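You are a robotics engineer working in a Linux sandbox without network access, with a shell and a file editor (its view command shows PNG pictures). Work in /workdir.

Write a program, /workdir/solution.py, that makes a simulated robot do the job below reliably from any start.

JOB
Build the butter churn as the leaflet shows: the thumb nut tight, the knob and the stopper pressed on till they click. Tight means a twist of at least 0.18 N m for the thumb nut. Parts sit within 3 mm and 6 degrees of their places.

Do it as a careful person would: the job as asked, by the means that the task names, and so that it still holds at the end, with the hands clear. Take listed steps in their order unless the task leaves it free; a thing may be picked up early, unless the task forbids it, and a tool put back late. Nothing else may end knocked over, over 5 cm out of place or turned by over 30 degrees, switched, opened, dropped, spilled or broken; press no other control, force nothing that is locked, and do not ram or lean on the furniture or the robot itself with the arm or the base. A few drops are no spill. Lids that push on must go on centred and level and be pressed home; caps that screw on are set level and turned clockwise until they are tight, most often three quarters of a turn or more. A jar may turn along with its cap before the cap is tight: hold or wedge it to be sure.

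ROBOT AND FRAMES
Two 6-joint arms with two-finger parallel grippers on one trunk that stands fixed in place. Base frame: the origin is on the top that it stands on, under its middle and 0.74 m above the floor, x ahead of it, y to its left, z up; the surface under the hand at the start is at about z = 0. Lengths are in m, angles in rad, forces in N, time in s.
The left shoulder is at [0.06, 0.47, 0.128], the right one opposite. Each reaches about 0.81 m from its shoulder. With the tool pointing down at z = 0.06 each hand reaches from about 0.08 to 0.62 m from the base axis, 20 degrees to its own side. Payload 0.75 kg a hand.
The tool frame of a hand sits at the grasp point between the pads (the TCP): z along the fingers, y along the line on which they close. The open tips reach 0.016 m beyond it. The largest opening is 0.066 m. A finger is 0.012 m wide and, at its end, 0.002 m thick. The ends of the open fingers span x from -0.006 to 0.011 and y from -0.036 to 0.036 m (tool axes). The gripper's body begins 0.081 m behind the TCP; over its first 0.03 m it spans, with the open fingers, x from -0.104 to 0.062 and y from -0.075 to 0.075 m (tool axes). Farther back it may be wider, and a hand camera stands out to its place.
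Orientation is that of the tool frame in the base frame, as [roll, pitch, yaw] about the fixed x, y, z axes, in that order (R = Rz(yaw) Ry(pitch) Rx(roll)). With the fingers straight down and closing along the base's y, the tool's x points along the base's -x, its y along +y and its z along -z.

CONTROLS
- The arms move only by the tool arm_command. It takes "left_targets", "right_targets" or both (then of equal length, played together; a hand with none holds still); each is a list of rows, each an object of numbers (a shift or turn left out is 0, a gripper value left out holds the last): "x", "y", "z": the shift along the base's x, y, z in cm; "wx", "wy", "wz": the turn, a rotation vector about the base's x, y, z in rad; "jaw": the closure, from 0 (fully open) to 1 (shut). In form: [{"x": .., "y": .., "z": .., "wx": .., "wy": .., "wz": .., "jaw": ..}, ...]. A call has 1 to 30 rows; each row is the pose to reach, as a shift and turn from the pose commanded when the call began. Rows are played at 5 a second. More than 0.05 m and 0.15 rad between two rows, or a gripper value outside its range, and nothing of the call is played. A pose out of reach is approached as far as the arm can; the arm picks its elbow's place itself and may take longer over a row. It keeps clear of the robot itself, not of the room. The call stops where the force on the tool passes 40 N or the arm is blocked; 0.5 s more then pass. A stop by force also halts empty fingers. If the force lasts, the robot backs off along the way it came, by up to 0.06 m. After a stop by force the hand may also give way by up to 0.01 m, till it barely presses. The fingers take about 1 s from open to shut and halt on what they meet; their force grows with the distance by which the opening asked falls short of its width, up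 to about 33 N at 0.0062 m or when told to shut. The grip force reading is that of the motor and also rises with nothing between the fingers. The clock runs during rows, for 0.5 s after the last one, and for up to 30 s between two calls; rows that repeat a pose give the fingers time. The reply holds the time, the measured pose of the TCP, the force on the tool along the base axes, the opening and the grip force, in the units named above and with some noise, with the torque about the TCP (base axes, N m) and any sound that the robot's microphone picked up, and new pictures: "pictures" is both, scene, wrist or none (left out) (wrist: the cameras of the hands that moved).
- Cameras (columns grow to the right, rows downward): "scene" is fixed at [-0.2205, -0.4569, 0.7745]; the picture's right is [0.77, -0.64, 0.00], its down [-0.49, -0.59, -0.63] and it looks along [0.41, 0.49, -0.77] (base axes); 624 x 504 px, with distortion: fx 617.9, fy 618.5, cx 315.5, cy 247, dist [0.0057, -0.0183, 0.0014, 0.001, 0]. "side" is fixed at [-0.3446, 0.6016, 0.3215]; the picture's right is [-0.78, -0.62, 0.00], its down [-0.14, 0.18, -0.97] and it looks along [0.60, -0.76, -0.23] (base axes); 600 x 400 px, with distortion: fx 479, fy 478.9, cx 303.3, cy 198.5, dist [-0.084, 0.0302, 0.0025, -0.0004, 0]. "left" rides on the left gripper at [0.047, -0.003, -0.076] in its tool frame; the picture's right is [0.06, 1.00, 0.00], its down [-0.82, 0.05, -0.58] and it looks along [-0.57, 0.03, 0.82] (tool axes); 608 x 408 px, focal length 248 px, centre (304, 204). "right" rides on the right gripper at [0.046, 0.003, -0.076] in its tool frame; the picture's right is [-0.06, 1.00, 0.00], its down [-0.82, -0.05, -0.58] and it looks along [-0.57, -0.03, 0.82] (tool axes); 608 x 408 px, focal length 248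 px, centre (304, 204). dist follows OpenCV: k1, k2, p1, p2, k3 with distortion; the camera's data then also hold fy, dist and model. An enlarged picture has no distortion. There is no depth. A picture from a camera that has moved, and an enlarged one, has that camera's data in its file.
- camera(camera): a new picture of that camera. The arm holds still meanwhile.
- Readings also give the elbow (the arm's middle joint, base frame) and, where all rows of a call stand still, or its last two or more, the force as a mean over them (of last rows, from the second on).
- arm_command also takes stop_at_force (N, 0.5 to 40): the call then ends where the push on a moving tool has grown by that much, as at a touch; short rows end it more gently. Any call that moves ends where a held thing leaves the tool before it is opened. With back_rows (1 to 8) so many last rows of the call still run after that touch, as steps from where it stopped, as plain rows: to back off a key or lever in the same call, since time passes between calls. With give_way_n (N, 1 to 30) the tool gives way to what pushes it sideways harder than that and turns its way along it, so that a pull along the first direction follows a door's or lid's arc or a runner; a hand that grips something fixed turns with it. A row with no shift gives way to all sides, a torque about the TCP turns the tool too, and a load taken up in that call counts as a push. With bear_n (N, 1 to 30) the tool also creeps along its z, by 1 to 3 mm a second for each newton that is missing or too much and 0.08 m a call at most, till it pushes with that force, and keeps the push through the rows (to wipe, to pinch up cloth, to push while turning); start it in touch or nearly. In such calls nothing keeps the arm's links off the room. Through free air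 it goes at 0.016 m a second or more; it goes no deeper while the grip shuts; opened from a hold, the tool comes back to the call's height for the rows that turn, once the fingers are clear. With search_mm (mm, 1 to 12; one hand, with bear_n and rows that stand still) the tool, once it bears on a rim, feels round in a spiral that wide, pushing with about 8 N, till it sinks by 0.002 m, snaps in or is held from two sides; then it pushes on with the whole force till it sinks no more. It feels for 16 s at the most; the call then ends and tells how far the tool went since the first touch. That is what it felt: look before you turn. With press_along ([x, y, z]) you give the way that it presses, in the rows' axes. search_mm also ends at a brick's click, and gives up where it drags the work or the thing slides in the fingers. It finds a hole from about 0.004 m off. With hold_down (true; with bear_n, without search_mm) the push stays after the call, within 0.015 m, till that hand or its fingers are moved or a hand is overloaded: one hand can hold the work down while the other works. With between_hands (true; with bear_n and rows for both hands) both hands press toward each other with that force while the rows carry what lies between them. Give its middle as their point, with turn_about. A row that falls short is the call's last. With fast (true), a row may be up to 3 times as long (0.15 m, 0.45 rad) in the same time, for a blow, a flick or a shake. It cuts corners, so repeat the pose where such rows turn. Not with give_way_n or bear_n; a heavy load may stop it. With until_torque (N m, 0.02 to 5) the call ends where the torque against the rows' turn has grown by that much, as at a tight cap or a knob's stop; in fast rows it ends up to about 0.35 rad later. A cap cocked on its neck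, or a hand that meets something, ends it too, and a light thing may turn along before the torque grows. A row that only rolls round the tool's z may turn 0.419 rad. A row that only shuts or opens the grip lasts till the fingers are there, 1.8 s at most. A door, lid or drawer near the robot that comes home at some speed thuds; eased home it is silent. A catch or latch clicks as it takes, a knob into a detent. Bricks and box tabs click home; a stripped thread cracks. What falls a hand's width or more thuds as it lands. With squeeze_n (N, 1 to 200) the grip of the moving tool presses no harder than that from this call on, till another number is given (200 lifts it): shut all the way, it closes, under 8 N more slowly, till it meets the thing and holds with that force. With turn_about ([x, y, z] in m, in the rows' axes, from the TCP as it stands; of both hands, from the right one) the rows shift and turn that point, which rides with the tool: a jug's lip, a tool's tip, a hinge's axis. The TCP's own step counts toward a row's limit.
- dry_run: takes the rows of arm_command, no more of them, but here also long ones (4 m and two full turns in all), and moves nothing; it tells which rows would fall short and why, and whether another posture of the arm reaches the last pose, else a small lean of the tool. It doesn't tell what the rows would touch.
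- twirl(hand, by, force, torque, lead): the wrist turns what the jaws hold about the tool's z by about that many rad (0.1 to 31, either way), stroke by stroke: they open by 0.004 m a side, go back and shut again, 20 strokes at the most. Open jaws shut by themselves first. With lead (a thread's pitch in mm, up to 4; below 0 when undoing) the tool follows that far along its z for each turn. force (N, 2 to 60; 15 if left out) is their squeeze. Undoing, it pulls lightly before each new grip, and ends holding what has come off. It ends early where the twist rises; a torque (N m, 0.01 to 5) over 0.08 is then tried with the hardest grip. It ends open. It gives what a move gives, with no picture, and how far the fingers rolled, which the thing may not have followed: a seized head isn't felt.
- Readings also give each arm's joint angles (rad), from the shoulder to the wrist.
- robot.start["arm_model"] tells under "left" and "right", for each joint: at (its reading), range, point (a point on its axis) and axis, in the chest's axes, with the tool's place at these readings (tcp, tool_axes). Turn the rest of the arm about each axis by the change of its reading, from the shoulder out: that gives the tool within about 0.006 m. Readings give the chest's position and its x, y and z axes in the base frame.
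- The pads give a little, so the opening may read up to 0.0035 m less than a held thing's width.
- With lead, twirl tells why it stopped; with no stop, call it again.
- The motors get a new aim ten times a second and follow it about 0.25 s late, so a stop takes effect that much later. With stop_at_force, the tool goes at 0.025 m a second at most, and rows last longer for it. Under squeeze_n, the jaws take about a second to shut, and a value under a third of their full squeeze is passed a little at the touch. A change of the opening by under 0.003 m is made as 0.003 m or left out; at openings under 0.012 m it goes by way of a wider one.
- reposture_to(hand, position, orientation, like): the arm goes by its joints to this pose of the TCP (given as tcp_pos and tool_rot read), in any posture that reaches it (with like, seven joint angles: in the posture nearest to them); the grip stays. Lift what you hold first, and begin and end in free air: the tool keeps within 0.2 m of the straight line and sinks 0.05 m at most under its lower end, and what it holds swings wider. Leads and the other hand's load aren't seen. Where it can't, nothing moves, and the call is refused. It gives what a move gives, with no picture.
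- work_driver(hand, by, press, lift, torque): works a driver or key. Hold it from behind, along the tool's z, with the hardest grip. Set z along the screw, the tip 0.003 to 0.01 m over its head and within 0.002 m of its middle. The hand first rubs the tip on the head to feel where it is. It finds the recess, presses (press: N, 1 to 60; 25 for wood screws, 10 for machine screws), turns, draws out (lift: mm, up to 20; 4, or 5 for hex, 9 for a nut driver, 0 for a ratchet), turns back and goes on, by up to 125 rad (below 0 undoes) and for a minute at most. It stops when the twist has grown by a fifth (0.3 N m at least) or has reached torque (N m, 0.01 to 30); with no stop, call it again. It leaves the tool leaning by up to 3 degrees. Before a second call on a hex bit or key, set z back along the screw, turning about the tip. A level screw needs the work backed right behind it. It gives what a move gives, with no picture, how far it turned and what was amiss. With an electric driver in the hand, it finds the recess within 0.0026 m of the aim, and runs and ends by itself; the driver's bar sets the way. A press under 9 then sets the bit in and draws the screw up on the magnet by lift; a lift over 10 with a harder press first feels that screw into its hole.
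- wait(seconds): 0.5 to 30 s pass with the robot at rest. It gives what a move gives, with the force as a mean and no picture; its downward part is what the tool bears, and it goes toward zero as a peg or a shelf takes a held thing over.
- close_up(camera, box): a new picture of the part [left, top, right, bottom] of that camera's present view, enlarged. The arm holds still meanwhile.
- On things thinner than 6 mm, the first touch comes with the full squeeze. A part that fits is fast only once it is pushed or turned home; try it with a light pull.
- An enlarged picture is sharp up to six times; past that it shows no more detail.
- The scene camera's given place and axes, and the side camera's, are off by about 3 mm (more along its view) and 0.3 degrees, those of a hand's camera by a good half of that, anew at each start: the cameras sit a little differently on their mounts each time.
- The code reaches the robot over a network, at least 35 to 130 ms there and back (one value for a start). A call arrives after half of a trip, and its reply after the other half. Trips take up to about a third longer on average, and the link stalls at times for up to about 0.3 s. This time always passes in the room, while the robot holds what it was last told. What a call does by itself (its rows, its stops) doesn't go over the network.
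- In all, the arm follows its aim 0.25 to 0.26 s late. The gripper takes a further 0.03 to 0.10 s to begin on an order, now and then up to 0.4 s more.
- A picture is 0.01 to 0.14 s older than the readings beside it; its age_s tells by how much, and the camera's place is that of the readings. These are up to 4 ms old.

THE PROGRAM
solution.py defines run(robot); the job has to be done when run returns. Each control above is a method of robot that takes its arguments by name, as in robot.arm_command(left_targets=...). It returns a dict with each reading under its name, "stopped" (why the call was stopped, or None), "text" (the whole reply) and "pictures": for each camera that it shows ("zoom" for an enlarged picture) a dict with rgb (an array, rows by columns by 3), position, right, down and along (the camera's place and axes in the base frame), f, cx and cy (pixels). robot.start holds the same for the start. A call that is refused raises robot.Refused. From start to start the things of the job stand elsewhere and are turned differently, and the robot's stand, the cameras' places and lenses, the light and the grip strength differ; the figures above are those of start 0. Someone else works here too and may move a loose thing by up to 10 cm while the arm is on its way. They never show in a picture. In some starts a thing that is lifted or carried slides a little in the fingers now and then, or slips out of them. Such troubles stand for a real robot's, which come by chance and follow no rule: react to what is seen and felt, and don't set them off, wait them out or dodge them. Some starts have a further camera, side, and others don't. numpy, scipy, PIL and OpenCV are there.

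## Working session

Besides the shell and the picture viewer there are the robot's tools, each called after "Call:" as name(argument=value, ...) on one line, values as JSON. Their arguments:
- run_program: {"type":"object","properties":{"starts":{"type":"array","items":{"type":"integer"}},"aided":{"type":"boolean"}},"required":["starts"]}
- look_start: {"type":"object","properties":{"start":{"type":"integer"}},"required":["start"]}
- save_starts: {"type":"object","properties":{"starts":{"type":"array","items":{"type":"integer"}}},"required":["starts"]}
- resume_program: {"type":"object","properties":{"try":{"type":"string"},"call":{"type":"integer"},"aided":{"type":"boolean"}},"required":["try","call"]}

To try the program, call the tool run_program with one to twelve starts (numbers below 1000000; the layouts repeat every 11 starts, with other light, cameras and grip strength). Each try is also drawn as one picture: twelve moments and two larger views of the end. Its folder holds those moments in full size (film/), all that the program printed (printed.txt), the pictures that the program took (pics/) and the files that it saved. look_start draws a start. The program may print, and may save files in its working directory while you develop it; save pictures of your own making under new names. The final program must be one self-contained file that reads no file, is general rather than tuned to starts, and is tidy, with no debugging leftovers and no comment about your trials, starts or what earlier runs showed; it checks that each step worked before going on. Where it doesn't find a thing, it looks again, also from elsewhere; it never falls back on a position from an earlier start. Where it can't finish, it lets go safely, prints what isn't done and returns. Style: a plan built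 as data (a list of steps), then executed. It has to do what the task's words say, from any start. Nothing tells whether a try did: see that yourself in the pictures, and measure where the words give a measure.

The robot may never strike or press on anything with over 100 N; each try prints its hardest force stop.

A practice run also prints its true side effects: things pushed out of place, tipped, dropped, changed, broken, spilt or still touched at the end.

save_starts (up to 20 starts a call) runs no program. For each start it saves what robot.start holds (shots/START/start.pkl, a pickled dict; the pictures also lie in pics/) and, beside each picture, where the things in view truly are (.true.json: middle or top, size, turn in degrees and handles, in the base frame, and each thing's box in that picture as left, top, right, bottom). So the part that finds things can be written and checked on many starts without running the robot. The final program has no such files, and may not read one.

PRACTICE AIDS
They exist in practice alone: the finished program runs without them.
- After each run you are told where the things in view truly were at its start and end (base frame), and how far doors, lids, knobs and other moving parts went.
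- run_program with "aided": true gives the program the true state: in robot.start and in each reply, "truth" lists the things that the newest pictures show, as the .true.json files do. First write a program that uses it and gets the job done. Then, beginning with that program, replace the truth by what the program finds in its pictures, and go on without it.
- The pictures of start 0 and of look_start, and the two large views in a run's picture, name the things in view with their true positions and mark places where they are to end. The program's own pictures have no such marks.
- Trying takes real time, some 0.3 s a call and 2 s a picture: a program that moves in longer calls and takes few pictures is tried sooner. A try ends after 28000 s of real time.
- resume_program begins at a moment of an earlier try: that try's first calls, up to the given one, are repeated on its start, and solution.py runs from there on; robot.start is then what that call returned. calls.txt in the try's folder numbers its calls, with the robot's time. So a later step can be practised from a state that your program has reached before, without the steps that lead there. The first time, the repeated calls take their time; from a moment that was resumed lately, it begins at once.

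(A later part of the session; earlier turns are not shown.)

Call:
run_program(starts=[1600,1601,1602,1603,1604,1605,1606,1607,1608,1609,1610,1611])

```text
start 1600: the program ran to its end; ended at 1126 s after 729 calls; force stops 0; side effects: none; picture: runs/038_start1600/film.png
truly, at the start (base frame, m): churn pot middle [0.202, -0.045, 0.058], turned -81.0 degrees; churn shaft middle [0.275, -0.311, 0.081], turned -92.0 degrees; wooden dasher middle [0.255, 0.23, 0.016], turned -90.0 degrees; blue spacer middle [0.279, -0.201, 0.011], turned -92.0 degrees; wooden dasher middle [0.243, 0.134, 0.016], turned -90.0 degrees; churn lid middle [0.118, 0.207, 0.018], turned -90.0 degrees; white bush middle [0.222, -0.254, 0.014], turned -92.0 degrees; red crank middle [0.096, -0.245, 0.016], turned -92.0 degrees; steel washer middle [0.153, -0.314, 0.016], turned -92.0 degrees; green stopper middle [0.153, 0.11, 0.016], turned -90.0 degrees; thumb nut middle [0.158, -0.247, 0.012], turned -92.0 degrees; black knob middle [0.165, -0.19, 0.021], turned -92.0 degrees; churn leaflet middle [0.453, -0.022, 0.133], turned -93.0 degrees; dasher tray middle [0.173, 0.182, 0.007], turned -90.0 degrees; shaft tray middle [0.187, -0.253, 0.011], turned -92.0 degrees
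truly, at the end (base frame, m): churn pot middle [0.203, -0.047, 0.058], turned -82.0 degrees; churn shaft middle [0.203, -0.047, 0.097], turned -32.0 degrees; wooden dasher middle [0.203, -0.047, 0.055], turned -33.0 degrees; blue spacer middle [0.204, -0.048, 0.074], turned 8.0 degrees; wooden dasher middle [0.203, -0.047, 0.093], turned -91.0 degrees; churn lid middle [0.202, -0.046, 0.122], turned 24.0 degrees; white bush middle [0.203, -0.046, 0.134], turned -83.0 degrees; red crank middle [0.225, -0.06, 0.157], turned -32.0 degrees; steel washer middle [0.203, -0.046, 0.158], turned -62.0 degrees; green stopper middle [0.234, -0.032, 0.126], turned -45.0 degrees; thumb nut middle [0.203, -0.047, 0.167], turned 142.0 degrees; black knob middle [0.25, -0.075, 0.172], turned -73.0 degrees; shaft tray middle [0.187, -0.253, 0.011], turned -92.0 degrees; dasher tray middle [0.173, 0.182, 0.007], turned -90.0 degrees; napkin middle [0.315, 0.443, 0.02], its own corners [[0.324, 0.457, 0.001], [0.218, 0.387, 0.003], [0.215, 0.483, 0.008], [0.319, 0.418, 0.054]], 19% lying open; churn leaflet middle [0.453, -0.022, 0.133], turned -93.0 degrees

start 1601: the program ran to its end; ended at 1183 s after 755 calls; force stops 0; side effects: none; picture: runs/038_start1601/film.png
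truly, at the start (base frame, m): churn pot middle [0.195, -0.045, 0.058], turned -70.0 degrees; churn shaft middle [0.26, -0.314, 0.081], turned -89.0 degrees; wooden dasher middle [0.242, 0.242, 0.016], turned -89.0 degrees; blue spacer middle [0.257, -0.204, 0.011], turned -89.0 degrees; wooden dasher middle [0.232, 0.145, 0.016], turned -89.0 degrees; churn lid middle [0.106, 0.216, 0.018], turned -89.0 degrees; white bush middle [0.204, -0.261, 0.014], turned -89.0 degrees; red crank middle [0.076, -0.26, 0.016], turned -89.0 degrees; steel washer middle [0.138, -0.324, 0.016], turned -89.0 degrees; green stopper middle [0.142, 0.12, 0.016], turned -89.0 degrees; thumb nut middle [0.138, -0.257, 0.012], turned -89.0 degrees; black knob middle [0.142, -0.2, 0.021], turned -89.0 degrees; napkin middle [0.315, 0.443, 0.02], its own corners [[0.324, 0.457, 0.001], [0.218, 0.387, 0.003], [0.215, 0.483, 0.008], [0.319, 0.418, 0.054]], 19% lying open; shaft tray middle [0.169, -0.262, 0.011], turned -89.0 degrees; churn leaflet middle [0.464, -0.069, 0.133], turned -99.0 degrees; dasher tray middle [0.161, 0.192, 0.007], turned -89.0 degrees
truly, at the end (base frame, m): churn pot middle [0.195, -0.046, 0.058], turned -71.0 degrees; churn shaft middle [0.195, -0.045, 0.097], turned -95.0 degrees; wooden dasher middle [0.195, -0.045, 0.055], turned -36.0 degrees; wooden dasher middle [0.195, -0.045, 0.093], turned -36.0 degrees; churn lid middle [0.194, -0.044, 0.122], turned 27.0 degrees; white bush middle [0.194, -0.045, 0.134], turned -127.0 degrees; red crank middle [0.215, -0.06, 0.157], turned -36.0 degrees; steel washer middle [0.195, -0.045, 0.158], turned -71.0 degrees; green stopper middle [0.225, -0.029, 0.126], turned -59.0 degrees; thumb nut middle [0.195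, -0.045, 0.167], turned -103.0 degrees; black knob middle [0.239, -0.078, 0.172], turned -95.0 degrees; shaft tray middle [0.169, -0.262, 0.011], turned -89.0 degrees; dasher tray middle [0.161, 0.192, 0.007], turned -89.0 degrees; napkin middle [0.315, 0.443, 0.02], its own corners [[0.324, 0.457, 0.001], [0.218, 0.387, 0.003], [0.215, 0.483, 0.008], [0.319, 0.418, 0.054]], 19% lying open; churn leaflet middle [0.464, -0.069, 0.133], turned -99.0 degrees

start 1602: the program ran to its end; ended at 1079 s after 711 calls; force stops 0; side effects: none; picture: runs/038_start1602/film.png
truly, at the start (base frame, m): churn pot middle [0.202, -0.053, 0.058], turned -84.0 degrees; churn shaft middle [0.257, -0.328, 0.081], turned -93.0 degrees; wooden dasher middle [0.255, 0.23, 0.016], turned -90.0 degrees; blue spacer middle [0.262, -0.218, 0.011], turned -93.0 degrees; wooden dasher middle [0.243, 0.134, 0.016], turned -90.0 degrees; churn lid middle [0.118, 0.207, 0.018], turned -90.0 degrees; white bush middle [0.205, -0.27, 0.014], turned -93.0 degrees; red crank middle [0.078, -0.26, 0.016], turned -93.0 degrees; steel washer middle [0.135, -0.329, 0.016], turned -93.0 degrees; green stopper middle [0.153, 0.11, 0.016], turned -90.0 degrees; thumb nut middle [0.14, -0.262, 0.012], turned -93.0 degrees; black knob middle [0.148, -0.205, 0.021], turned -93.0 degrees; churn leaflet middle [0.457, -0.077, 0.133], turned -90.0 degrees; dasher tray middle [0.173, 0.182, 0.007], turned -90.0 degrees; shaft tray middle [0.17, -0.269, 0.011], turned -93.0 degrees
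truly, at the end (base frame, m): churn pot middle [0.213, -0.057, 0.058], turned -82.0 degrees; churn shaft middle [0.213, -0.057, 0.097], turned -96.0 degrees; wooden dasher middle [0.213, -0.057, 0.055], turned -36.0 degrees; blue spacer middle [0.213, -0.057, 0.074], turned -7.0 degrees; wooden dasher middle [0.213, -0.057, 0.093], turned 24.0 degrees; churn lid middle [0.213, -0.056, 0.122], turned 27.0 degrees; white bush middle [0.213, -0.056, 0.134], turned -130.0 degrees; red crank middle [0.234, -0.071, 0.157], turned -36.0 degrees; steel washer middle [0.213, -0.056, 0.158], turned -85.0 degrees; green stopper middle [0.244, -0.04, 0.126], turned -54.0 degrees; thumb nut middle [0.213, -0.057, 0.167], turned -127.0 degrees; black knob middle [0.258, -0.088, 0.172], turned -96.0 degrees; shaft tray middle [0.17, -0.269, 0.011], turned -93.0 degrees; dasher tray middle [0.173, 0.182, 0.007], turned -90.0 degrees; napkin middle [0.315, 0.443, 0.02], its own corners [[0.324, 0.457, 0.001], [0.218, 0.387, 0.003], [0.215, 0.483, 0.008], [0.319, 0.418, 0.054]], 19% lying open; churn leaflet middle [0.457, -0.077, 0.133], turned -90.0 degrees

start 1603: the program ran to its end; ended at 1269 s after 807 calls; force stops 0; side effects: none; picture: runs/038_start1603/film.png
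truly, at the start (base frame, m): churn pot middle [0.17, -0.037, 0.058], turned -115.0 degrees; churn shaft middle [0.262, -0.311, 0.081], turned -92.0 degrees; wooden dasher middle [0.238, 0.238, 0.016], turned -90.0 degrees; blue spacer middle [0.265, -0.201, 0.011], turned -92.0 degrees; wooden dasher middle [0.226, 0.142, 0.016], turned -90.0 degrees; churn lid middle [0.101, 0.215, 0.018], turned -90.0 degrees; white bush middle [0.208, -0.255, 0.014], turned -92.0 degrees; red crank middle [0.082, -0.246, 0.016], turned -92.0 degrees; steel washer middle [0.14, -0.314, 0.016], turned -92.0 degrees; green stopper middle [0.136, 0.118, 0.016], turned -90.0 degrees; thumb nut middle [0.144, -0.248, 0.012], turned -92.0 degrees; black knob middle [0.15, -0.191, 0.021], turned -92.0 degrees; churn leaflet middle [0.451, -0.037, 0.133], turned -84.0 degrees; dasher tray middle [0.156, 0.19, 0.007], turned -90.0 degrees; shaft tray middle [0.173, -0.254, 0.011], turned -92.0 degrees
truly, at the end (base frame, m): churn pot middle [0.207, -0.042, 0.058], turned -116.0 degrees; churn shaft middle [0.207, -0.042, 0.097], turned -33.0 degrees; wooden dasher middle [0.206, -0.042, 0.055], turned -34.0 degrees; wooden dasher middle [0.207, -0.042, 0.093], turned -33.0 degrees; churn lid middle [0.206, -0.041, 0.122], turned -4.0 degrees; white bush middle [0.207, -0.041, 0.134], turned -155.0 degrees; red crank middle [0.229, -0.055, 0.157], turned -33.0 degrees; green stopper middle [0.241, -0.043, 0.126], turned -62.0 degrees; thumb nut middle [0.207, -0.042, 0.167], turned -111.0 degrees; black knob middle [0.253, -0.071, 0.172], turned -74.0 degrees; shaft tray middle [0.173, -0.254, 0.011], turned -92.0 degrees; dasher tray middle [0.156, 0.19, 0.007], turned -90.0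 degrees; napkin middle [0.315, 0.443, 0.02], its own corners [[0.324, 0.457, 0.001], [0.218, 0.387, 0.003], [0.215, 0.483, 0.008], [0.319, 0.418, 0.054]], 19% lying open; churn leaflet middle [0.451, -0.037, 0.133], turned -84.0 degrees; spice box middle [0.306, 0.397, -0.165], turned -90.0 degrees

start 1604: the program ran to its end; ended at 1230 s after 774 calls; force stops 0; side effects: none; picture: runs/038_start1604/film.png
truly, at the start (base frame, m): churn pot middle [0.198, -0.051, 0.058], turned -91.0 degrees; churn shaft middle [0.263, -0.306, 0.081], turned -88.0 degrees; wooden dasher middle [0.256, 0.233, 0.016], turned -92.0 degrees; blue spacer middle [0.26, -0.196, 0.011], turned -88.0 degrees; wooden dasher middle [0.24, 0.137, 0.016], turned -92.0 degrees; churn lid middle [0.118, 0.215, 0.018], turned -92.0 degrees; white bush middle [0.206, -0.252, 0.014], turned -88.0 degrees; red crank middle [0.079, -0.252, 0.016], turned -88.0 degrees; steel washer middle [0.141, -0.316, 0.016], turned -88.0 degrees; green stopper middle [0.149, 0.117, 0.016], turned -92.0 degrees; thumb nut middle [0.141, -0.249, 0.012], turned -88.0 degrees; black knob middle [0.145, -0.192, 0.021], turned -88.0 degrees; napkin middle [0.315, 0.443, 0.02], its own corners [[0.324, 0.457, 0.001], [0.218, 0.387, 0.003], [0.215, 0.483, 0.008], [0.319, 0.418, 0.054]], 19% lying open; shaft tray middle [0.171, -0.253, 0.011], turned -88.0 degrees; dasher tray middle [0.172, 0.188, 0.007], turned -92.0 degrees; churn leaflet middle [0.484, -0.052, 0.133], turned -94.0 degrees
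truly, at the end (base frame, m): churn pot middle [0.198, -0.051, 0.058], turned -91.0 degrees; churn shaft middle [0.198, -0.051, 0.097], turned -34.0 degrees; wooden dasher middle [0.198, -0.051, 0.055], turned -35.0 degrees; blue spacer middle [0.198, -0.051, 0.074], turned 4.0 degrees; wooden dasher middle [0.198, -0.051, 0.093], turned 25.0 degrees; churn lid middle [0.197, -0.05, 0.122], turned -1.0 degrees; white bush middle [0.198, -0.05, 0.134], turned -96.0 degrees; red crank middle [0.22, -0.064, 0.157], turned -32.0 degrees; steel washer middle [0.199, -0.05, 0.158], turned -64.0 degrees; green stopper middle [0.232, -0.05, 0.126], turned -59.0 degrees; thumb nut middle [0.199, -0.051, 0.167], turned -92.0 degrees; black knob middle [0.245, -0.08, 0.172], turned -77.0 degrees; shaft tray middle [0.171, -0.253, 0.011], turned -88.0 degrees; dasher tray middle [0.172, 0.188, 0.007], turned -92.0 degrees; napkin middle [0.315, 0.443, 0.02], its own corners [[0.324, 0.457, 0.001], [0.218, 0.387, 0.003], [0.215, 0.483, 0.008], [0.319, 0.418, 0.054]], 19% lying open; churn leaflet middle [0.484, -0.052, 0.133], turned -94.0 degrees

start 1605: the program ran to its end; ended at 1378 s after 854 calls; force stops 0; side effects: none; picture: runs/038_start1605/film.png
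truly, at the start (base frame, m): churn pot middle [0.185, -0.053, 0.058], turned -92.0 degrees; churn shaft middle [0.273, -0.304, 0.081], turned -89.0 degrees; wooden dasher middle [0.248, 0.23, 0.016], turned -91.0 degrees; blue spacer middle [0.271, -0.194, 0.011], turned -89.0 degrees; wooden dasher middle [0.234, 0.134, 0.016], turned -91.0 degrees; churn lid middle [0.11, 0.21, 0.018], turned -91.0 degrees; white bush middle [0.217, -0.25, 0.014], turned -89.0 degrees; red crank middle [0.089, -0.248, 0.016], turned -89.0 degrees; steel washer middle [0.151, -0.313, 0.016], turned -89.0 degrees; green stopper middle [0.143, 0.112, 0.016], turned -91.0 degrees; thumb nut middle [0.151, -0.246, 0.012], turned -89.0 degrees; black knob middle [0.155, -0.189, 0.021], turned -89.0 degrees; napkin middle [0.315, 0.443, 0.02], its own corners [[0.324, 0.457, 0.001], [0.218, 0.387, 0.003], [0.215, 0.483, 0.008], [0.319, 0.418, 0.054]], 19% lying open; shaft tray middle [0.182, -0.25, 0.011], turned -89.0 degrees; churn leaflet middle [0.453, -0.044, 0.133], turned -94.0 degrees
truly, at the end (base frame, m): churn pot middle [0.195, -0.055, 0.058], turned -91.0 degrees; churn shaft middle [0.195, -0.054, 0.097], turned -34.0 degrees; wooden dasher middle [0.195, -0.054, 0.055], turned -35.0 degrees; blue spacer middle [0.195, -0.055, 0.074], turned 9.0 degrees; wooden dasher middle [0.195, -0.055, 0.093], turned -34.0 degrees; churn lid middle [0.194, -0.054, 0.122], turned -6.0 degrees; white bush middle [0.195, -0.054, 0.134], turned -99.0 degrees; red crank middle [0.217, -0.068, 0.157], turned -33.0 degrees; steel washer middle [0.195, -0.054, 0.158], turned -79.0 degrees; green stopper middle [0.229, -0.057, 0.126], turned -72.0 degrees; thumb nut middle [0.195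, -0.054, 0.167], turned -127.0 degrees; black knob middle [0.241, -0.084, 0.172], turned -46.0 degrees; shaft tray middle [0.181, -0.251, 0.011], turned -89.0 degrees; dasher tray middle [0.165, 0.184, 0.007], turned -91.0 degrees; napkin middle [0.315, 0.443, 0.02], its own corners [[0.324, 0.457, 0.001], [0.218, 0.387, 0.003], [0.215, 0.483, 0.008], [0.319, 0.418, 0.054]], 19% lying open; churn leaflet middle [0.453, -0.044, 0.133], turned -94.0 degrees

start 1606: the program ran to its end; ended at 1232 s after 816 calls; force stops 0; side effects: none; picture: runs/038_start1606/film.png
truly, at the start (base frame, m): churn pot middle [0.19, -0.031, 0.058], turned -92.0 degrees; churn shaft middle [0.261, -0.317, 0.081], turned -91.0 degrees; wooden dasher middle [0.243, 0.229, 0.016], turned -92.0 degrees; blue spacer middle [0.263, -0.207, 0.011], turned -91.0 degrees; wooden dasher middle [0.227, 0.133, 0.016], turned -92.0 degrees; churn lid middle [0.105, 0.211, 0.018], turned -92.0 degrees; white bush middle [0.207, -0.261, 0.014], turned -91.0 degrees; red crank middle [0.08, -0.255, 0.016], turned -91.0 degrees; steel washer middle [0.139, -0.322, 0.016], turned -91.0 degrees; green stopper middle [0.136, 0.113, 0.016], turned -92.0 degrees; thumb nut middle [0.142, -0.255, 0.012], turned -91.0 degrees; black knob middle [0.148, -0.198, 0.021], turned -91.0 degrees; churn leaflet middle [0.449, -0.028, 0.133], turned -96.0 degrees; dasher tray middle [0.159, 0.184, 0.007], turned -92.0 degrees; shaft tray middle [0.172, -0.261, 0.011], turned -91.0 degrees
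truly, at the end (base frame, m): churn pot middle [0.197, -0.056, 0.058], turned -93.0 degrees; churn shaft middle [0.198, -0.056, 0.097], turned -97.0 degrees; wooden dasher middle [0.197, -0.056, 0.055], turned -32.0 degrees; blue spacer middle [0.197, -0.056, 0.074], turned 0.0 degrees; wooden dasher middle [0.197, -0.056, 0.093], turned -37.0 degrees; churn lid middle [0.197, -0.055, 0.122], turned 32.0 degrees; white bush middle [0.197, -0.055, 0.134], turned -159.0 degrees; red crank middle [0.218, -0.072, 0.157], turned -39.0 degrees; green stopper middle [0.227, -0.036, 0.126], turned -56.0 degrees; thumb nut middle [0.198, -0.056, 0.167], turned -108.0 degrees; black knob middle [0.241, -0.09, 0.172], turned -80.0 degrees; shaft tray middle [0.172, -0.261, 0.011], turned -91.0 degrees; dasher tray middle [0.159, 0.184, 0.007], turned -92.0 degrees; napkin middle [0.315, 0.443, 0.02], its own corners [[0.324, 0.457, 0.001], [0.218, 0.387, 0.003], [0.215, 0.483, 0.008], [0.319, 0.418, 0.054]], 19% lying open; churn leaflet middle [0.449, -0.028, 0.133], turned -96.0 degrees

start 1607: the program ran to its end; ended at 1122 s after 753 calls; force stops 0; side effects: none; picture: runs/038_start1607/film.png
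truly, at the start (base frame, m): churn pot middle [0.19, -0.036, 0.058], turned -80.0 degrees; churn shaft middle [0.26, -0.311, 0.081], turned -88.0 degrees; wooden dasher middle [0.249, 0.24, 0.016], turned -86.0 degrees; blue spacer middle [0.257, -0.201, 0.011], turned -88.0 degrees; wooden dasher middle [0.243, 0.143, 0.016], turned -86.0 degrees; churn lid middle [0.114, 0.208, 0.018], turned -86.0 degrees; white bush middle [0.204, -0.258, 0.014], turned -88.0 degrees; red crank middle [0.077, -0.257, 0.016], turned -88.0 degrees; steel washer middle [0.139, -0.322, 0.016], turned -88.0 degrees; green stopper middle [0.155, 0.113, 0.016], turned -86.0 degrees; thumb nut middle [0.139, -0.255, 0.012], turned -88.0 degrees; black knob middle [0.142, -0.198, 0.021], turned -88.0 degrees; churn leaflet middle [0.474, -0.05, 0.133], turned -86.0 degrees; dasher tray middle [0.17, 0.186, 0.007], turned -86.0 degrees; shaft tray middle [0.169, -0.259, 0.011], turned -88.0 degrees
truly, at the end (base frame, m): churn pot middle [0.205, -0.037, 0.058], turned -81.0 degrees; churn shaft middle [0.205, -0.036, 0.097], turned -33.0 degrees; wooden dasher middle [0.204, -0.036, 0.055], turned -35.0 degrees; blue spacer middle [0.204, -0.036, 0.074], turned 10.0 degrees; wooden dasher middle [0.205, -0.036, 0.093], turned 25.0 degrees; churn lid middle [0.204, -0.035, 0.122], turned 30.0 degrees; white bush middle [0.205, -0.036, 0.134], turned -139.0 degrees; red crank middle [0.226, -0.05, 0.157], turned -34.0 degrees; steel washer middle [0.205, -0.036, 0.158], turned -53.0 degrees; green stopper middle [0.234, -0.018, 0.126], turned -73.0 degrees; thumb nut middle [0.205, -0.036, 0.167], turned -106.0 degrees; black knob middle [0.25, -0.067, 0.172], turned -81.0 degrees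; shaft tray middle [0.169, -0.259, 0.011], turned -89.0 degrees; dasher tray middle [0.17, 0.186, 0.007], turned -86.0 degrees; napkin middle [0.315, 0.443, 0.02], its own corners [[0.324, 0.457, 0.001], [0.218, 0.387, 0.003], [0.215, 0.483, 0.008], [0.319, 0.418, 0.054]], 19% lying open; churn leaflet middle [0.474, -0.05, 0.133], turned -86.0 degrees

start 1608: the program ran to its end; ended at 1297 s after 855 calls; force stops 0; side effects: none; picture: runs/038_start1608/film.png
truly, at the start (base frame, m): churn pot middle [0.201, -0.04, 0.058], turned -78.0 degrees; churn shaft middle [0.276, -0.305, 0.081], turned -90.0 degrees; wooden dasher middle [0.254, 0.222, 0.016], turned -95.0 degrees; blue spacer middle [0.277, -0.195, 0.011], turned -90.0 degrees; wooden dasher middle [0.233, 0.128, 0.016], turned -95.0 degrees; churn lid middle [0.115, 0.212, 0.018], turned -95.0 degrees; white bush middle [0.222, -0.249, 0.014], turned -90.0 degrees; red crank middle [0.095, -0.244, 0.016], turned -90.0 degrees; steel washer middle [0.154, -0.311, 0.016], turned -90.0 degrees; green stopper middle [0.141, 0.112, 0.016], turned -95.0 degrees; thumb nut middle [0.157, -0.244, 0.012], turned -90.0 degrees; black knob middle [0.162, -0.187, 0.021], turned -90.0 degrees; napkin middle [0.315, 0.443, 0.02], its own corners [[0.324, 0.457, 0.001], [0.218, 0.387, 0.003], [0.215, 0.483, 0.008], [0.319, 0.418, 0.054]], 19% lying open; shaft tray middle [0.187, -0.249, 0.011], turned -90.0 degrees; churn leaflet middle [0.459, -0.035, 0.133], turned -86.0 degrees
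truly, at the end (base frame, m): churn pot middle [0.2, -0.039, 0.058], turned -78.0 degrees; churn shaft middle [0.201, -0.039, 0.097], turned -41.0 degrees; wooden dasher middle [0.201, -0.039, 0.055], turned -41.0 degrees; blue spacer middle [0.201, -0.039, 0.074], turned -142.0 degrees; wooden dasher middle [0.201, -0.039, 0.093], turned 19.0 degrees; churn lid middle [0.2, -0.038, 0.122], turned 36.0 degrees; white bush middle [0.201, -0.038, 0.134], turned -168.0 degrees; red crank middle [0.221, -0.055, 0.157], turned -40.0 degrees; steel washer middle [0.201, -0.038, 0.158], turned -72.0 degrees; green stopper middle [0.229, -0.017, 0.126], turned -92.0 degrees; thumb nut middle [0.201, -0.039, 0.167], turned 134.0 degrees; black knob middle [0.243, -0.074, 0.172], turned -78.0 degrees; shaft tray middle [0.187, -0.249, 0.011], turned -90.0 degrees; dasher tray middle [0.168, 0.182, 0.007], turned -95.0 degrees; napkin middle [0.315, 0.443, 0.02], its own corners [[0.324, 0.457, 0.001], [0.218, 0.387, 0.003], [0.215, 0.483, 0.008], [0.319, 0.418, 0.054]], 19% lying open; churn leaflet middle [0.459, -0.035, 0.133], turned -86.0 degrees

start 1609: the program ran to its end; ended at 867 s after 631 calls; force stops 35, the hardest at 60 N; side effects: none; picture: runs/038_start1609/film.png
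truly, at the start (base frame, m): churn pot middle [0.17, -0.044, 0.058], turned -74.0 degrees; churn shaft middle [0.255, -0.327, 0.081], turned -95.0 degrees; wooden dasher middle [0.243, 0.233, 0.016], turned -91.0 degrees; blue spacer middle [0.265, -0.218, 0.011], turned -95.0 degrees; wooden dasher middle [0.229, 0.137, 0.016], turned -91.0 degrees; churn lid middle [0.105, 0.212, 0.018], turned -91.0 degrees; white bush middle [0.205, -0.268, 0.014], turned -95.0 degrees; red crank middle [0.079, -0.252, 0.016], turned -95.0 degrees; steel washer middle [0.133, -0.323, 0.016], turned -95.0 degrees; green stopper middle [0.139, 0.114, 0.016], turned -91.0 degrees; thumb nut middle [0.141, -0.257, 0.012], turned -95.0 degrees; black knob middle [0.151, -0.2, 0.021], turned -95.0 degrees; napkin middle [0.315, 0.443, 0.02], its own corners [[0.324, 0.457, 0.001], [0.218, 0.387, 0.003], [0.215, 0.483, 0.008], [0.319, 0.418, 0.054]], 19% lying open; shaft tray middle [0.171, -0.264, 0.011], turned -95.0 degrees; spice box middle [0.306, 0.397, -0.165], turned -90.0 degrees; dasher tray middle [0.16, 0.186, 0.007], turned -91.0 degrees
truly, at the end (base frame, m): churn pot middle [0.205, -0.041, 0.058], turned -77.0 degrees; churn shaft middle [0.205, -0.041, 0.097], turned -59.0 degrees; wooden dasher middle [0.205, -0.041, 0.055], turned -119.0 degrees; blue spacer middle [0.205, -0.042, 0.074], turned -30.0 degrees; wooden dasher middle [0.205, -0.041, 0.093], turned -119.0 degrees; churn lid middle [0.129, 0.15, 0.018], turned -90.0 degrees; white bush middle [0.205, -0.268, 0.014], turned -95.0 degrees; red crank middle [0.079, -0.252, 0.016], turned -95.0 degrees; steel washer middle [0.132, -0.323, 0.016], turned -95.0 degrees; green stopper middle [0.152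, 0.082, 0.016], turned -92.0 degrees; thumb nut middle [0.141, -0.257, 0.012], turned -95.0 degrees; black knob middle [0.151, -0.201, 0.021], turned -95.0 degrees; shaft tray middle [0.17, -0.265, 0.011], turned -95.0 degrees; napkin middle [0.315, 0.443, 0.02], its own corners [[0.324, 0.457, 0.001], [0.218, 0.387, 0.003], [0.215, 0.483, 0.008], [0.319, 0.418, 0.054]], 19% lying open; dasher tray middle [0.175, 0.153, 0.007], turned -92.0 degrees; churn leaflet middle [0.481, -0.033, 0.133], turned -83.0 degrees
Not done: fitting the lid, fitting the bush, fitting the stopper, fitting the crank, fitting the washer, fitting the nut, fitting the knob, setting the shaft upright (the left arm fell short: stopped in row 1 (left hand): the force on the tool passed its limit at 41 N (the readings are from after the stop); the commanded pose is now the measured one).

start 1610: the program ran to its end; ended at 1076 s after 721 calls; force stops 0; side effects: none; picture: runs/038_start1610/film.png
truly, at the start (base frame, m): churn pot middle [0.196, -0.047, 0.058], turned -100.0 degrees; churn shaft middle [0.256, -0.321, 0.081], turned -92.0 degrees; wooden dasher middle [0.257, 0.241, 0.016], turned -89.0 degrees; blue spacer middle [0.26, -0.211, 0.011], turned -92.0 degrees; wooden dasher middle [0.246, 0.144, 0.016], turned -89.0 degrees; churn lid middle [0.12, 0.215, 0.018], turned -89.0 degrees; white bush middle [0.203, -0.264, 0.014], turned -92.0 degrees; red crank middle [0.077, -0.255, 0.016], turned -92.0 degrees; steel washer middle [0.134, -0.323, 0.016], turned -92.0 degrees; green stopper middle [0.157, 0.119, 0.016], turned -89.0 degrees; thumb nut middle [0.139, -0.257, 0.012], turned -92.0 degrees; black knob middle [0.146, -0.2, 0.021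], turned -92.0 degrees; napkin middle [0.315, 0.443, 0.02], its own corners [[0.324, 0.457, 0.001], [0.218, 0.387, 0.003], [0.215, 0.483, 0.008], [0.319, 0.418, 0.054]], 19% lying open; shaft tray middle [0.168, -0.263, 0.011], turned -92.0 degrees; churn leaflet middle [0.48, -0.058, 0.133], turned -88.0 degrees; dasher tray middle [0.176, 0.191, 0.007], turned -89.0 degrees
truly, at the end (base frame, m): churn pot middle [0.196, -0.047, 0.058], turned -100.0 degrees; churn shaft middle [0.196, -0.047, 0.097], turned -95.0 degrees; wooden dasher middle [0.196, -0.047, 0.055], turned -35.0 degrees; blue spacer middle [0.196, -0.046, 0.074], turned -6.0 degrees; wooden dasher middle [0.196, -0.046, 0.093], turned 26.0 degrees; churn lid middle [0.195, -0.046, 0.122], turned 11.0 degrees; white bush middle [0.195, -0.046, 0.134], turned -126.0 degrees; red crank middle [0.217, -0.061, 0.157], turned -34.0 degrees; steel washer middle [0.196, -0.046, 0.158], turned -67.0 degrees; green stopper middle [0.229, -0.039, 0.126], turned -45.0 degrees; thumb nut middle [0.196, -0.047, 0.167], turned 167.0 degrees; black knob middle [0.241, -0.077, 0.172], turned -78.0 degrees; shaft tray middle [0.168, -0.263, 0.011], turned -92.0 degrees; dasher tray middle [0.176, 0.191, 0.007], turned -89.0 degrees; napkin middle [0.315, 0.443, 0.02], its own corners [[0.324, 0.457, 0.001], [0.218, 0.387, 0.003], [0.215, 0.483, 0.008], [0.319, 0.418, 0.054]], 19% lying open; churn leaflet middle [0.48, -0.058, 0.133], turned -88.0 degrees

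start 1611: the program ran to its end; ended at 1084 s after 726 calls; force stops 0; side effects: none; picture: runs/038_start1611/film.png
truly, at the start (base frame, m): churn pot middle [0.202, -0.045, 0.058], turned -81.0 degrees; churn shaft middle [0.275, -0.311, 0.081], turned -92.0 degrees; wooden dasher middle [0.255, 0.23, 0.016], turned -90.0 degrees; blue spacer middle [0.28, -0.201, 0.011], turned -92.0 degrees; wooden dasher middle [0.243, 0.134, 0.016], turned -90.0 degrees; churn lid middle [0.118, 0.207, 0.018], turned -90.0 degrees; white bush middle [0.223, -0.254, 0.014], turned -92.0 degrees; red crank middle [0.096, -0.245, 0.016], turned -92.0 degrees; steel washer middle [0.153, -0.314, 0.016], turned -92.0 degrees; green stopper middle [0.153, 0.11, 0.016], turned -90.0 degrees; thumb nut middle [0.158, -0.247, 0.012], turned -92.0 degrees; black knob middle [0.165, -0.19, 0.021], turned -92.0 degrees; churn leaflet middle [0.453, -0.022, 0.133], turned -93.0 degrees; shaft tray middle [0.188, -0.253, 0.011], turned -92.0 degrees; dasher tray middle [0.173, 0.182, 0.007], turned -90.0 degrees
truly, at the end (base frame, m): churn pot middle [0.202, -0.045, 0.058], turned -82.0 degrees; churn shaft middle [0.203, -0.044, 0.097], turned -36.0 degrees; wooden dasher middle [0.202, -0.044, 0.055], turned -36.0 degrees; blue spacer middle [0.203, -0.044, 0.074], turned 4.0 degrees; wooden dasher middle [0.203, -0.044, 0.093], turned -97.0 degrees; churn lid middle [0.203, -0.043, 0.122], turned 28.0 degrees; white bush middle [0.203, -0.044, 0.134], turned -171.0 degrees; red crank middle [0.224, -0.059, 0.156], turned -36.0 degrees; steel washer middle [0.203, -0.044, 0.158], turned -64.0 degrees; green stopper middle [0.234, -0.027, 0.126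], turned -45.0 degrees; thumb nut middle [0.204, -0.044, 0.167], turned 167.0 degrees; black knob middle [0.248, -0.076, 0.171], turned -77.0 degrees; shaft tray middle [0.186, -0.253, 0.011], turned -93.0 degrees; dasher tray middle [0.173, 0.182, 0.007], turned -90.0 degrees; napkin middle [0.315, 0.443, 0.02], its own corners [[0.324, 0.457, 0.001], [0.218, 0.387, 0.003], [0.215, 0.483, 0.008], [0.319, 0.418, 0.054]], 19% lying open; churn leaflet middle [0.453, -0.022, 0.133], turned -93.0 degrees
```

```bash
cd /workdir; md5sum solution.py; ls runs/038_start1609; cat runs/038_start1609/printed.txt; wc -l runs/038_start1609/calls.txt; ls runs/038_start1609/film; wc -l src/*
```

```text
8d1ba3863a7cb40c64b30afcdc33f279  solution.py
calls.txt
film
film.png
pics
printed.txt
solution.py
Not done: fitting the lid, fitting the bush, fitting the stopper, fitting the crank, fitting the washer, fitting the nut, fitting the knob, setting the shaft upright (the left arm fell short: stopped in row 1 (left hand): the force on the tool passed its limit at 41 N (the readings are from after the stop); the commanded pose is now the measured one).
630 runs/038_start1609/calls.txt
00_0s.png
01_42s.png
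02_69s.png
03_105s.png
04_156s.png
05_197s.png
06_279s.png
07_356s.png
08_494s.png
09_679s.png
10_755s.png
11_867s.png
    89 src/a_head.py
   264 src/b_arm.py
   122 src/c_shapes.py
    49 src/d_parts.py
   262 src/e_vision.py
   137 src/f_hand.py
   122 src/g_plan.py
   255 src/h_bench.py
   745 src/i_build.py
  2045 total
```

View /workdir/runs/038_start1609/film.png

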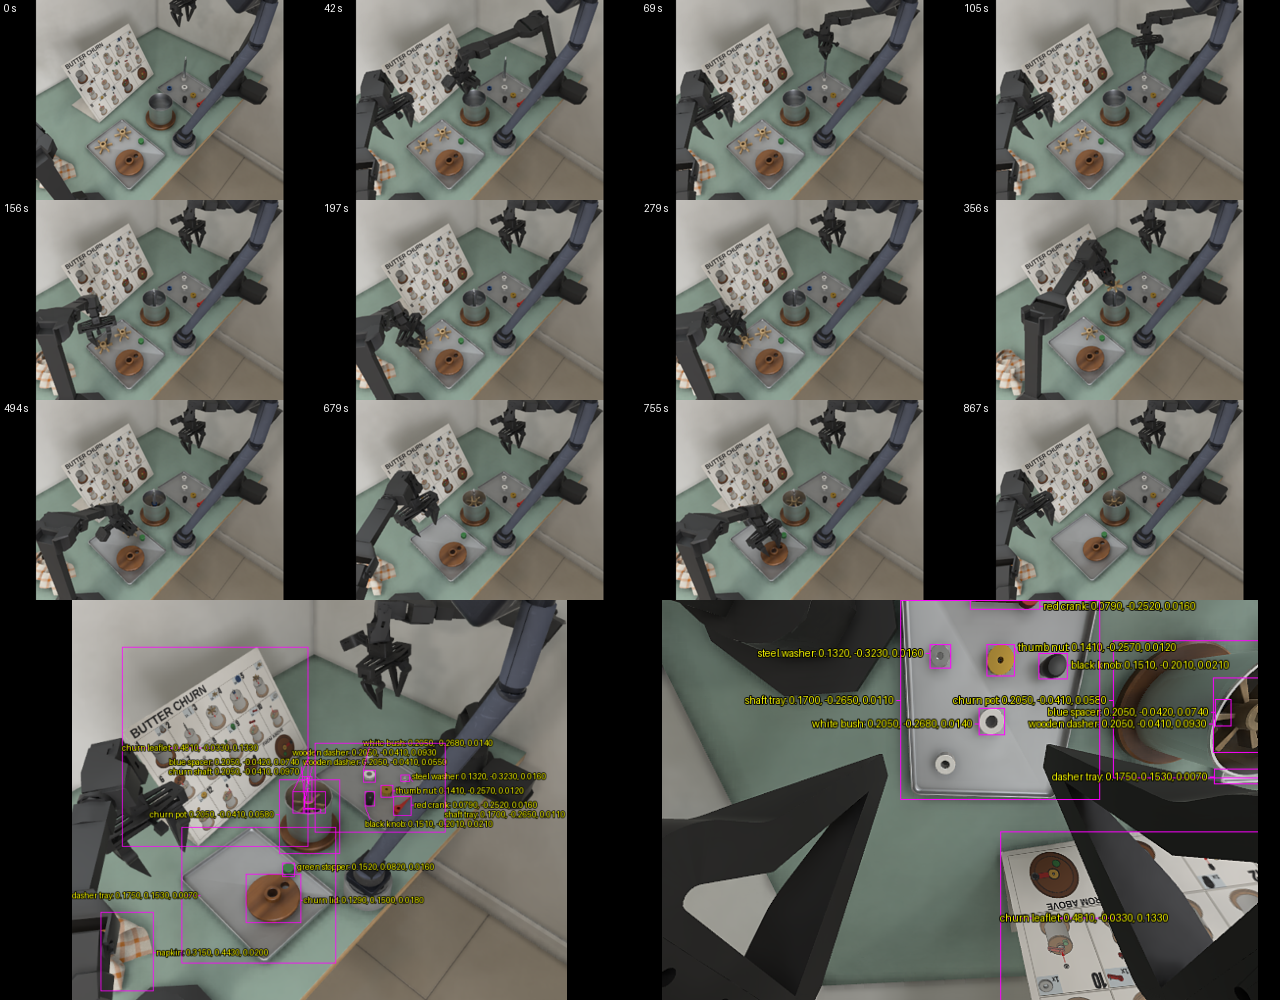

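```bash
cd /workdir; head -3 runs/038_start1609/calls.txt | cut -c1-250; sed -n '490,630p' runs/038_start1609/calls.txt | cut -c1-200; ls runs/038_start1609/pics | tail -30
```

```text
1 0.2 s dry_run
2 2.4 s arm_command
3 2.5 s dry_run
490 664.7 s arm_command
491 664.8 s close_up
492 666.1 s arm_command
493 667.1 s arm_command
494 668.5 s arm_command
495 668.6 s dry_run
496 671.3 s arm_command
497 671.4 s camera
498 673.8 s close_up
499 679.3 s close_up
500 680.2 s close_up
501 680.8 s dry_run
502 681.0 s dry_run
503 681.1 s dry_run
504 684.3 s arm_command
505 684.4 s close_up
506 686.5 s arm_command
507 686.6 s close_up
508 688.4 s arm_command
509 689.8 s arm_command
510 691.2 s arm_command
511 693.9 s arm_command
512 696.5 s arm_command
513 699.1 s arm_command
514 699.2 s close_up
515 700.5 s arm_command
516 701.6 s arm_command
517 703.0 s arm_command
518 703.1 s dry_run
519 706.3 s arm_command
520 706.5 s camera
521 708.7 s close_up
522 714.3 s close_up
523 715.1 s close_up
524 715.8 s dry_run
525 715.9 s dry_run
526 716.0 s dry_run
527 718.4 s arm_command
528 718.5 s close_up
529 721.0 s arm_command
530 721.9 s arm_command
531 724.5 s arm_command
532 724.6 s close_up
533 725.7 s arm_command
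534 726.9 s arm_command
535 728.3 s arm_command
536 728.4 s dry_run
537 731.5 s arm_command
538 731.6 s camera
539 733.8 s close_up
540 739.4 s close_up
541 740.2 s close_up
542 740.8 s dry_run
543 740.9 s dry_run
544 741.0 s dry_run
545 743.5 s arm_command
546 743.6 s close_up
547 745.8 s arm_command
548 745.9 s close_up
549 747.5 s arm_command
550 748.8 s arm_command
551 750.0 s arm_command
552 752.7 s arm_command
553 755.3 s arm_command
554 757.9 s arm_command
555 758.0 s close_up
556 759.1 s arm_command
557 760.4 s arm_command
558 761.6 s arm_command
559 764.2 s arm_command
560 766.9 s arm_command
561 769.5 s arm_command
562 769.6 s close_up
563 771.0 s arm_command
564 772.0 s arm_command
565 773.4 s arm_command
566 773.5 s dry_run
567 776.2 s arm_command
568 776.3 s camera
569 778.5 s close_up
570 783.7 s close_up
571 784.5 s close_up
572 785.1 s dry_run
573 785.2 s dry_run
574 785.3 s dry_run
575 787.9 s arm_command
576 788.0 s close_up
577 790.2 s arm_command
578 790.3 s close_up
579 792.0 s arm_command
580 793.2 s arm_command
581 794.5 s arm_command
582 797.1 s arm_command
583 799.7 s arm_command
584 802.4 s arm_command
585 802.5 s close_up
586 803.5 s arm_command
587 804.5 s arm_command
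588 805.7 s arm_command
589 808.4 s arm_command
590 811.0 s arm_command
591 811.1 s close_up
592 812.4 s arm_command
593 813.5 s arm_command
594 814.9 s arm_command
595 815.0 s dry_run
596 817.6 s arm_command
597 817.8 s camera
598 820.0 s close_up
599 825.2 s close_up
600 826.0 s close_up
601 826.5 s dry_run
602 826.7 s dry_run
603 826.8 s dry_run
604 830.0 s arm_command
605 830.1 s close_up
606 832.2 s arm_command
607 833.1 s arm_command
608 833.9 s arm_command
609 834.0 s close_up
610 835.3 s arm_command
611 835.4 s close_up
612 837.6 s arm_command
613 838.8 s arm_command
614 840.0 s arm_command
615 842.6 s arm_command
616 845.2 s arm_command
617 847.9 s arm_command
618 848.0 s close_up
619 849.1 s arm_command
620 850.3 s arm_command
621 851.7 s arm_command
622 854.3 s arm_command
623 857.0 s arm_command
624 859.6 s arm_command
625 859.7 s close_up
626 861.1 s arm_command
627 862.1 s arm_command
628 863.5 s arm_command
629 863.6 s dry_run
630 867.1 s arm_command
621_zoom.json
621_zoom.png
622_zoom.json
622_zoom.png
627_zoom.json
627_zoom.png
629_zoom.json
629_zoom.png
637_zoom.json
637_zoom.png
643_zoom.json
643_zoom.png
649_left.json
649_left.png
650_zoom.json
650_zoom.png
651_zoom.json
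651_zoom.png
652_zoom.json
652_zoom.png
657_zoom.json
657_zoom.png
661_zoom.json
661_zoom.png
663_zoom.json
663_zoom.png
671_zoom.json
671_zoom.png
678_zoom.json
678_zoom.png
```

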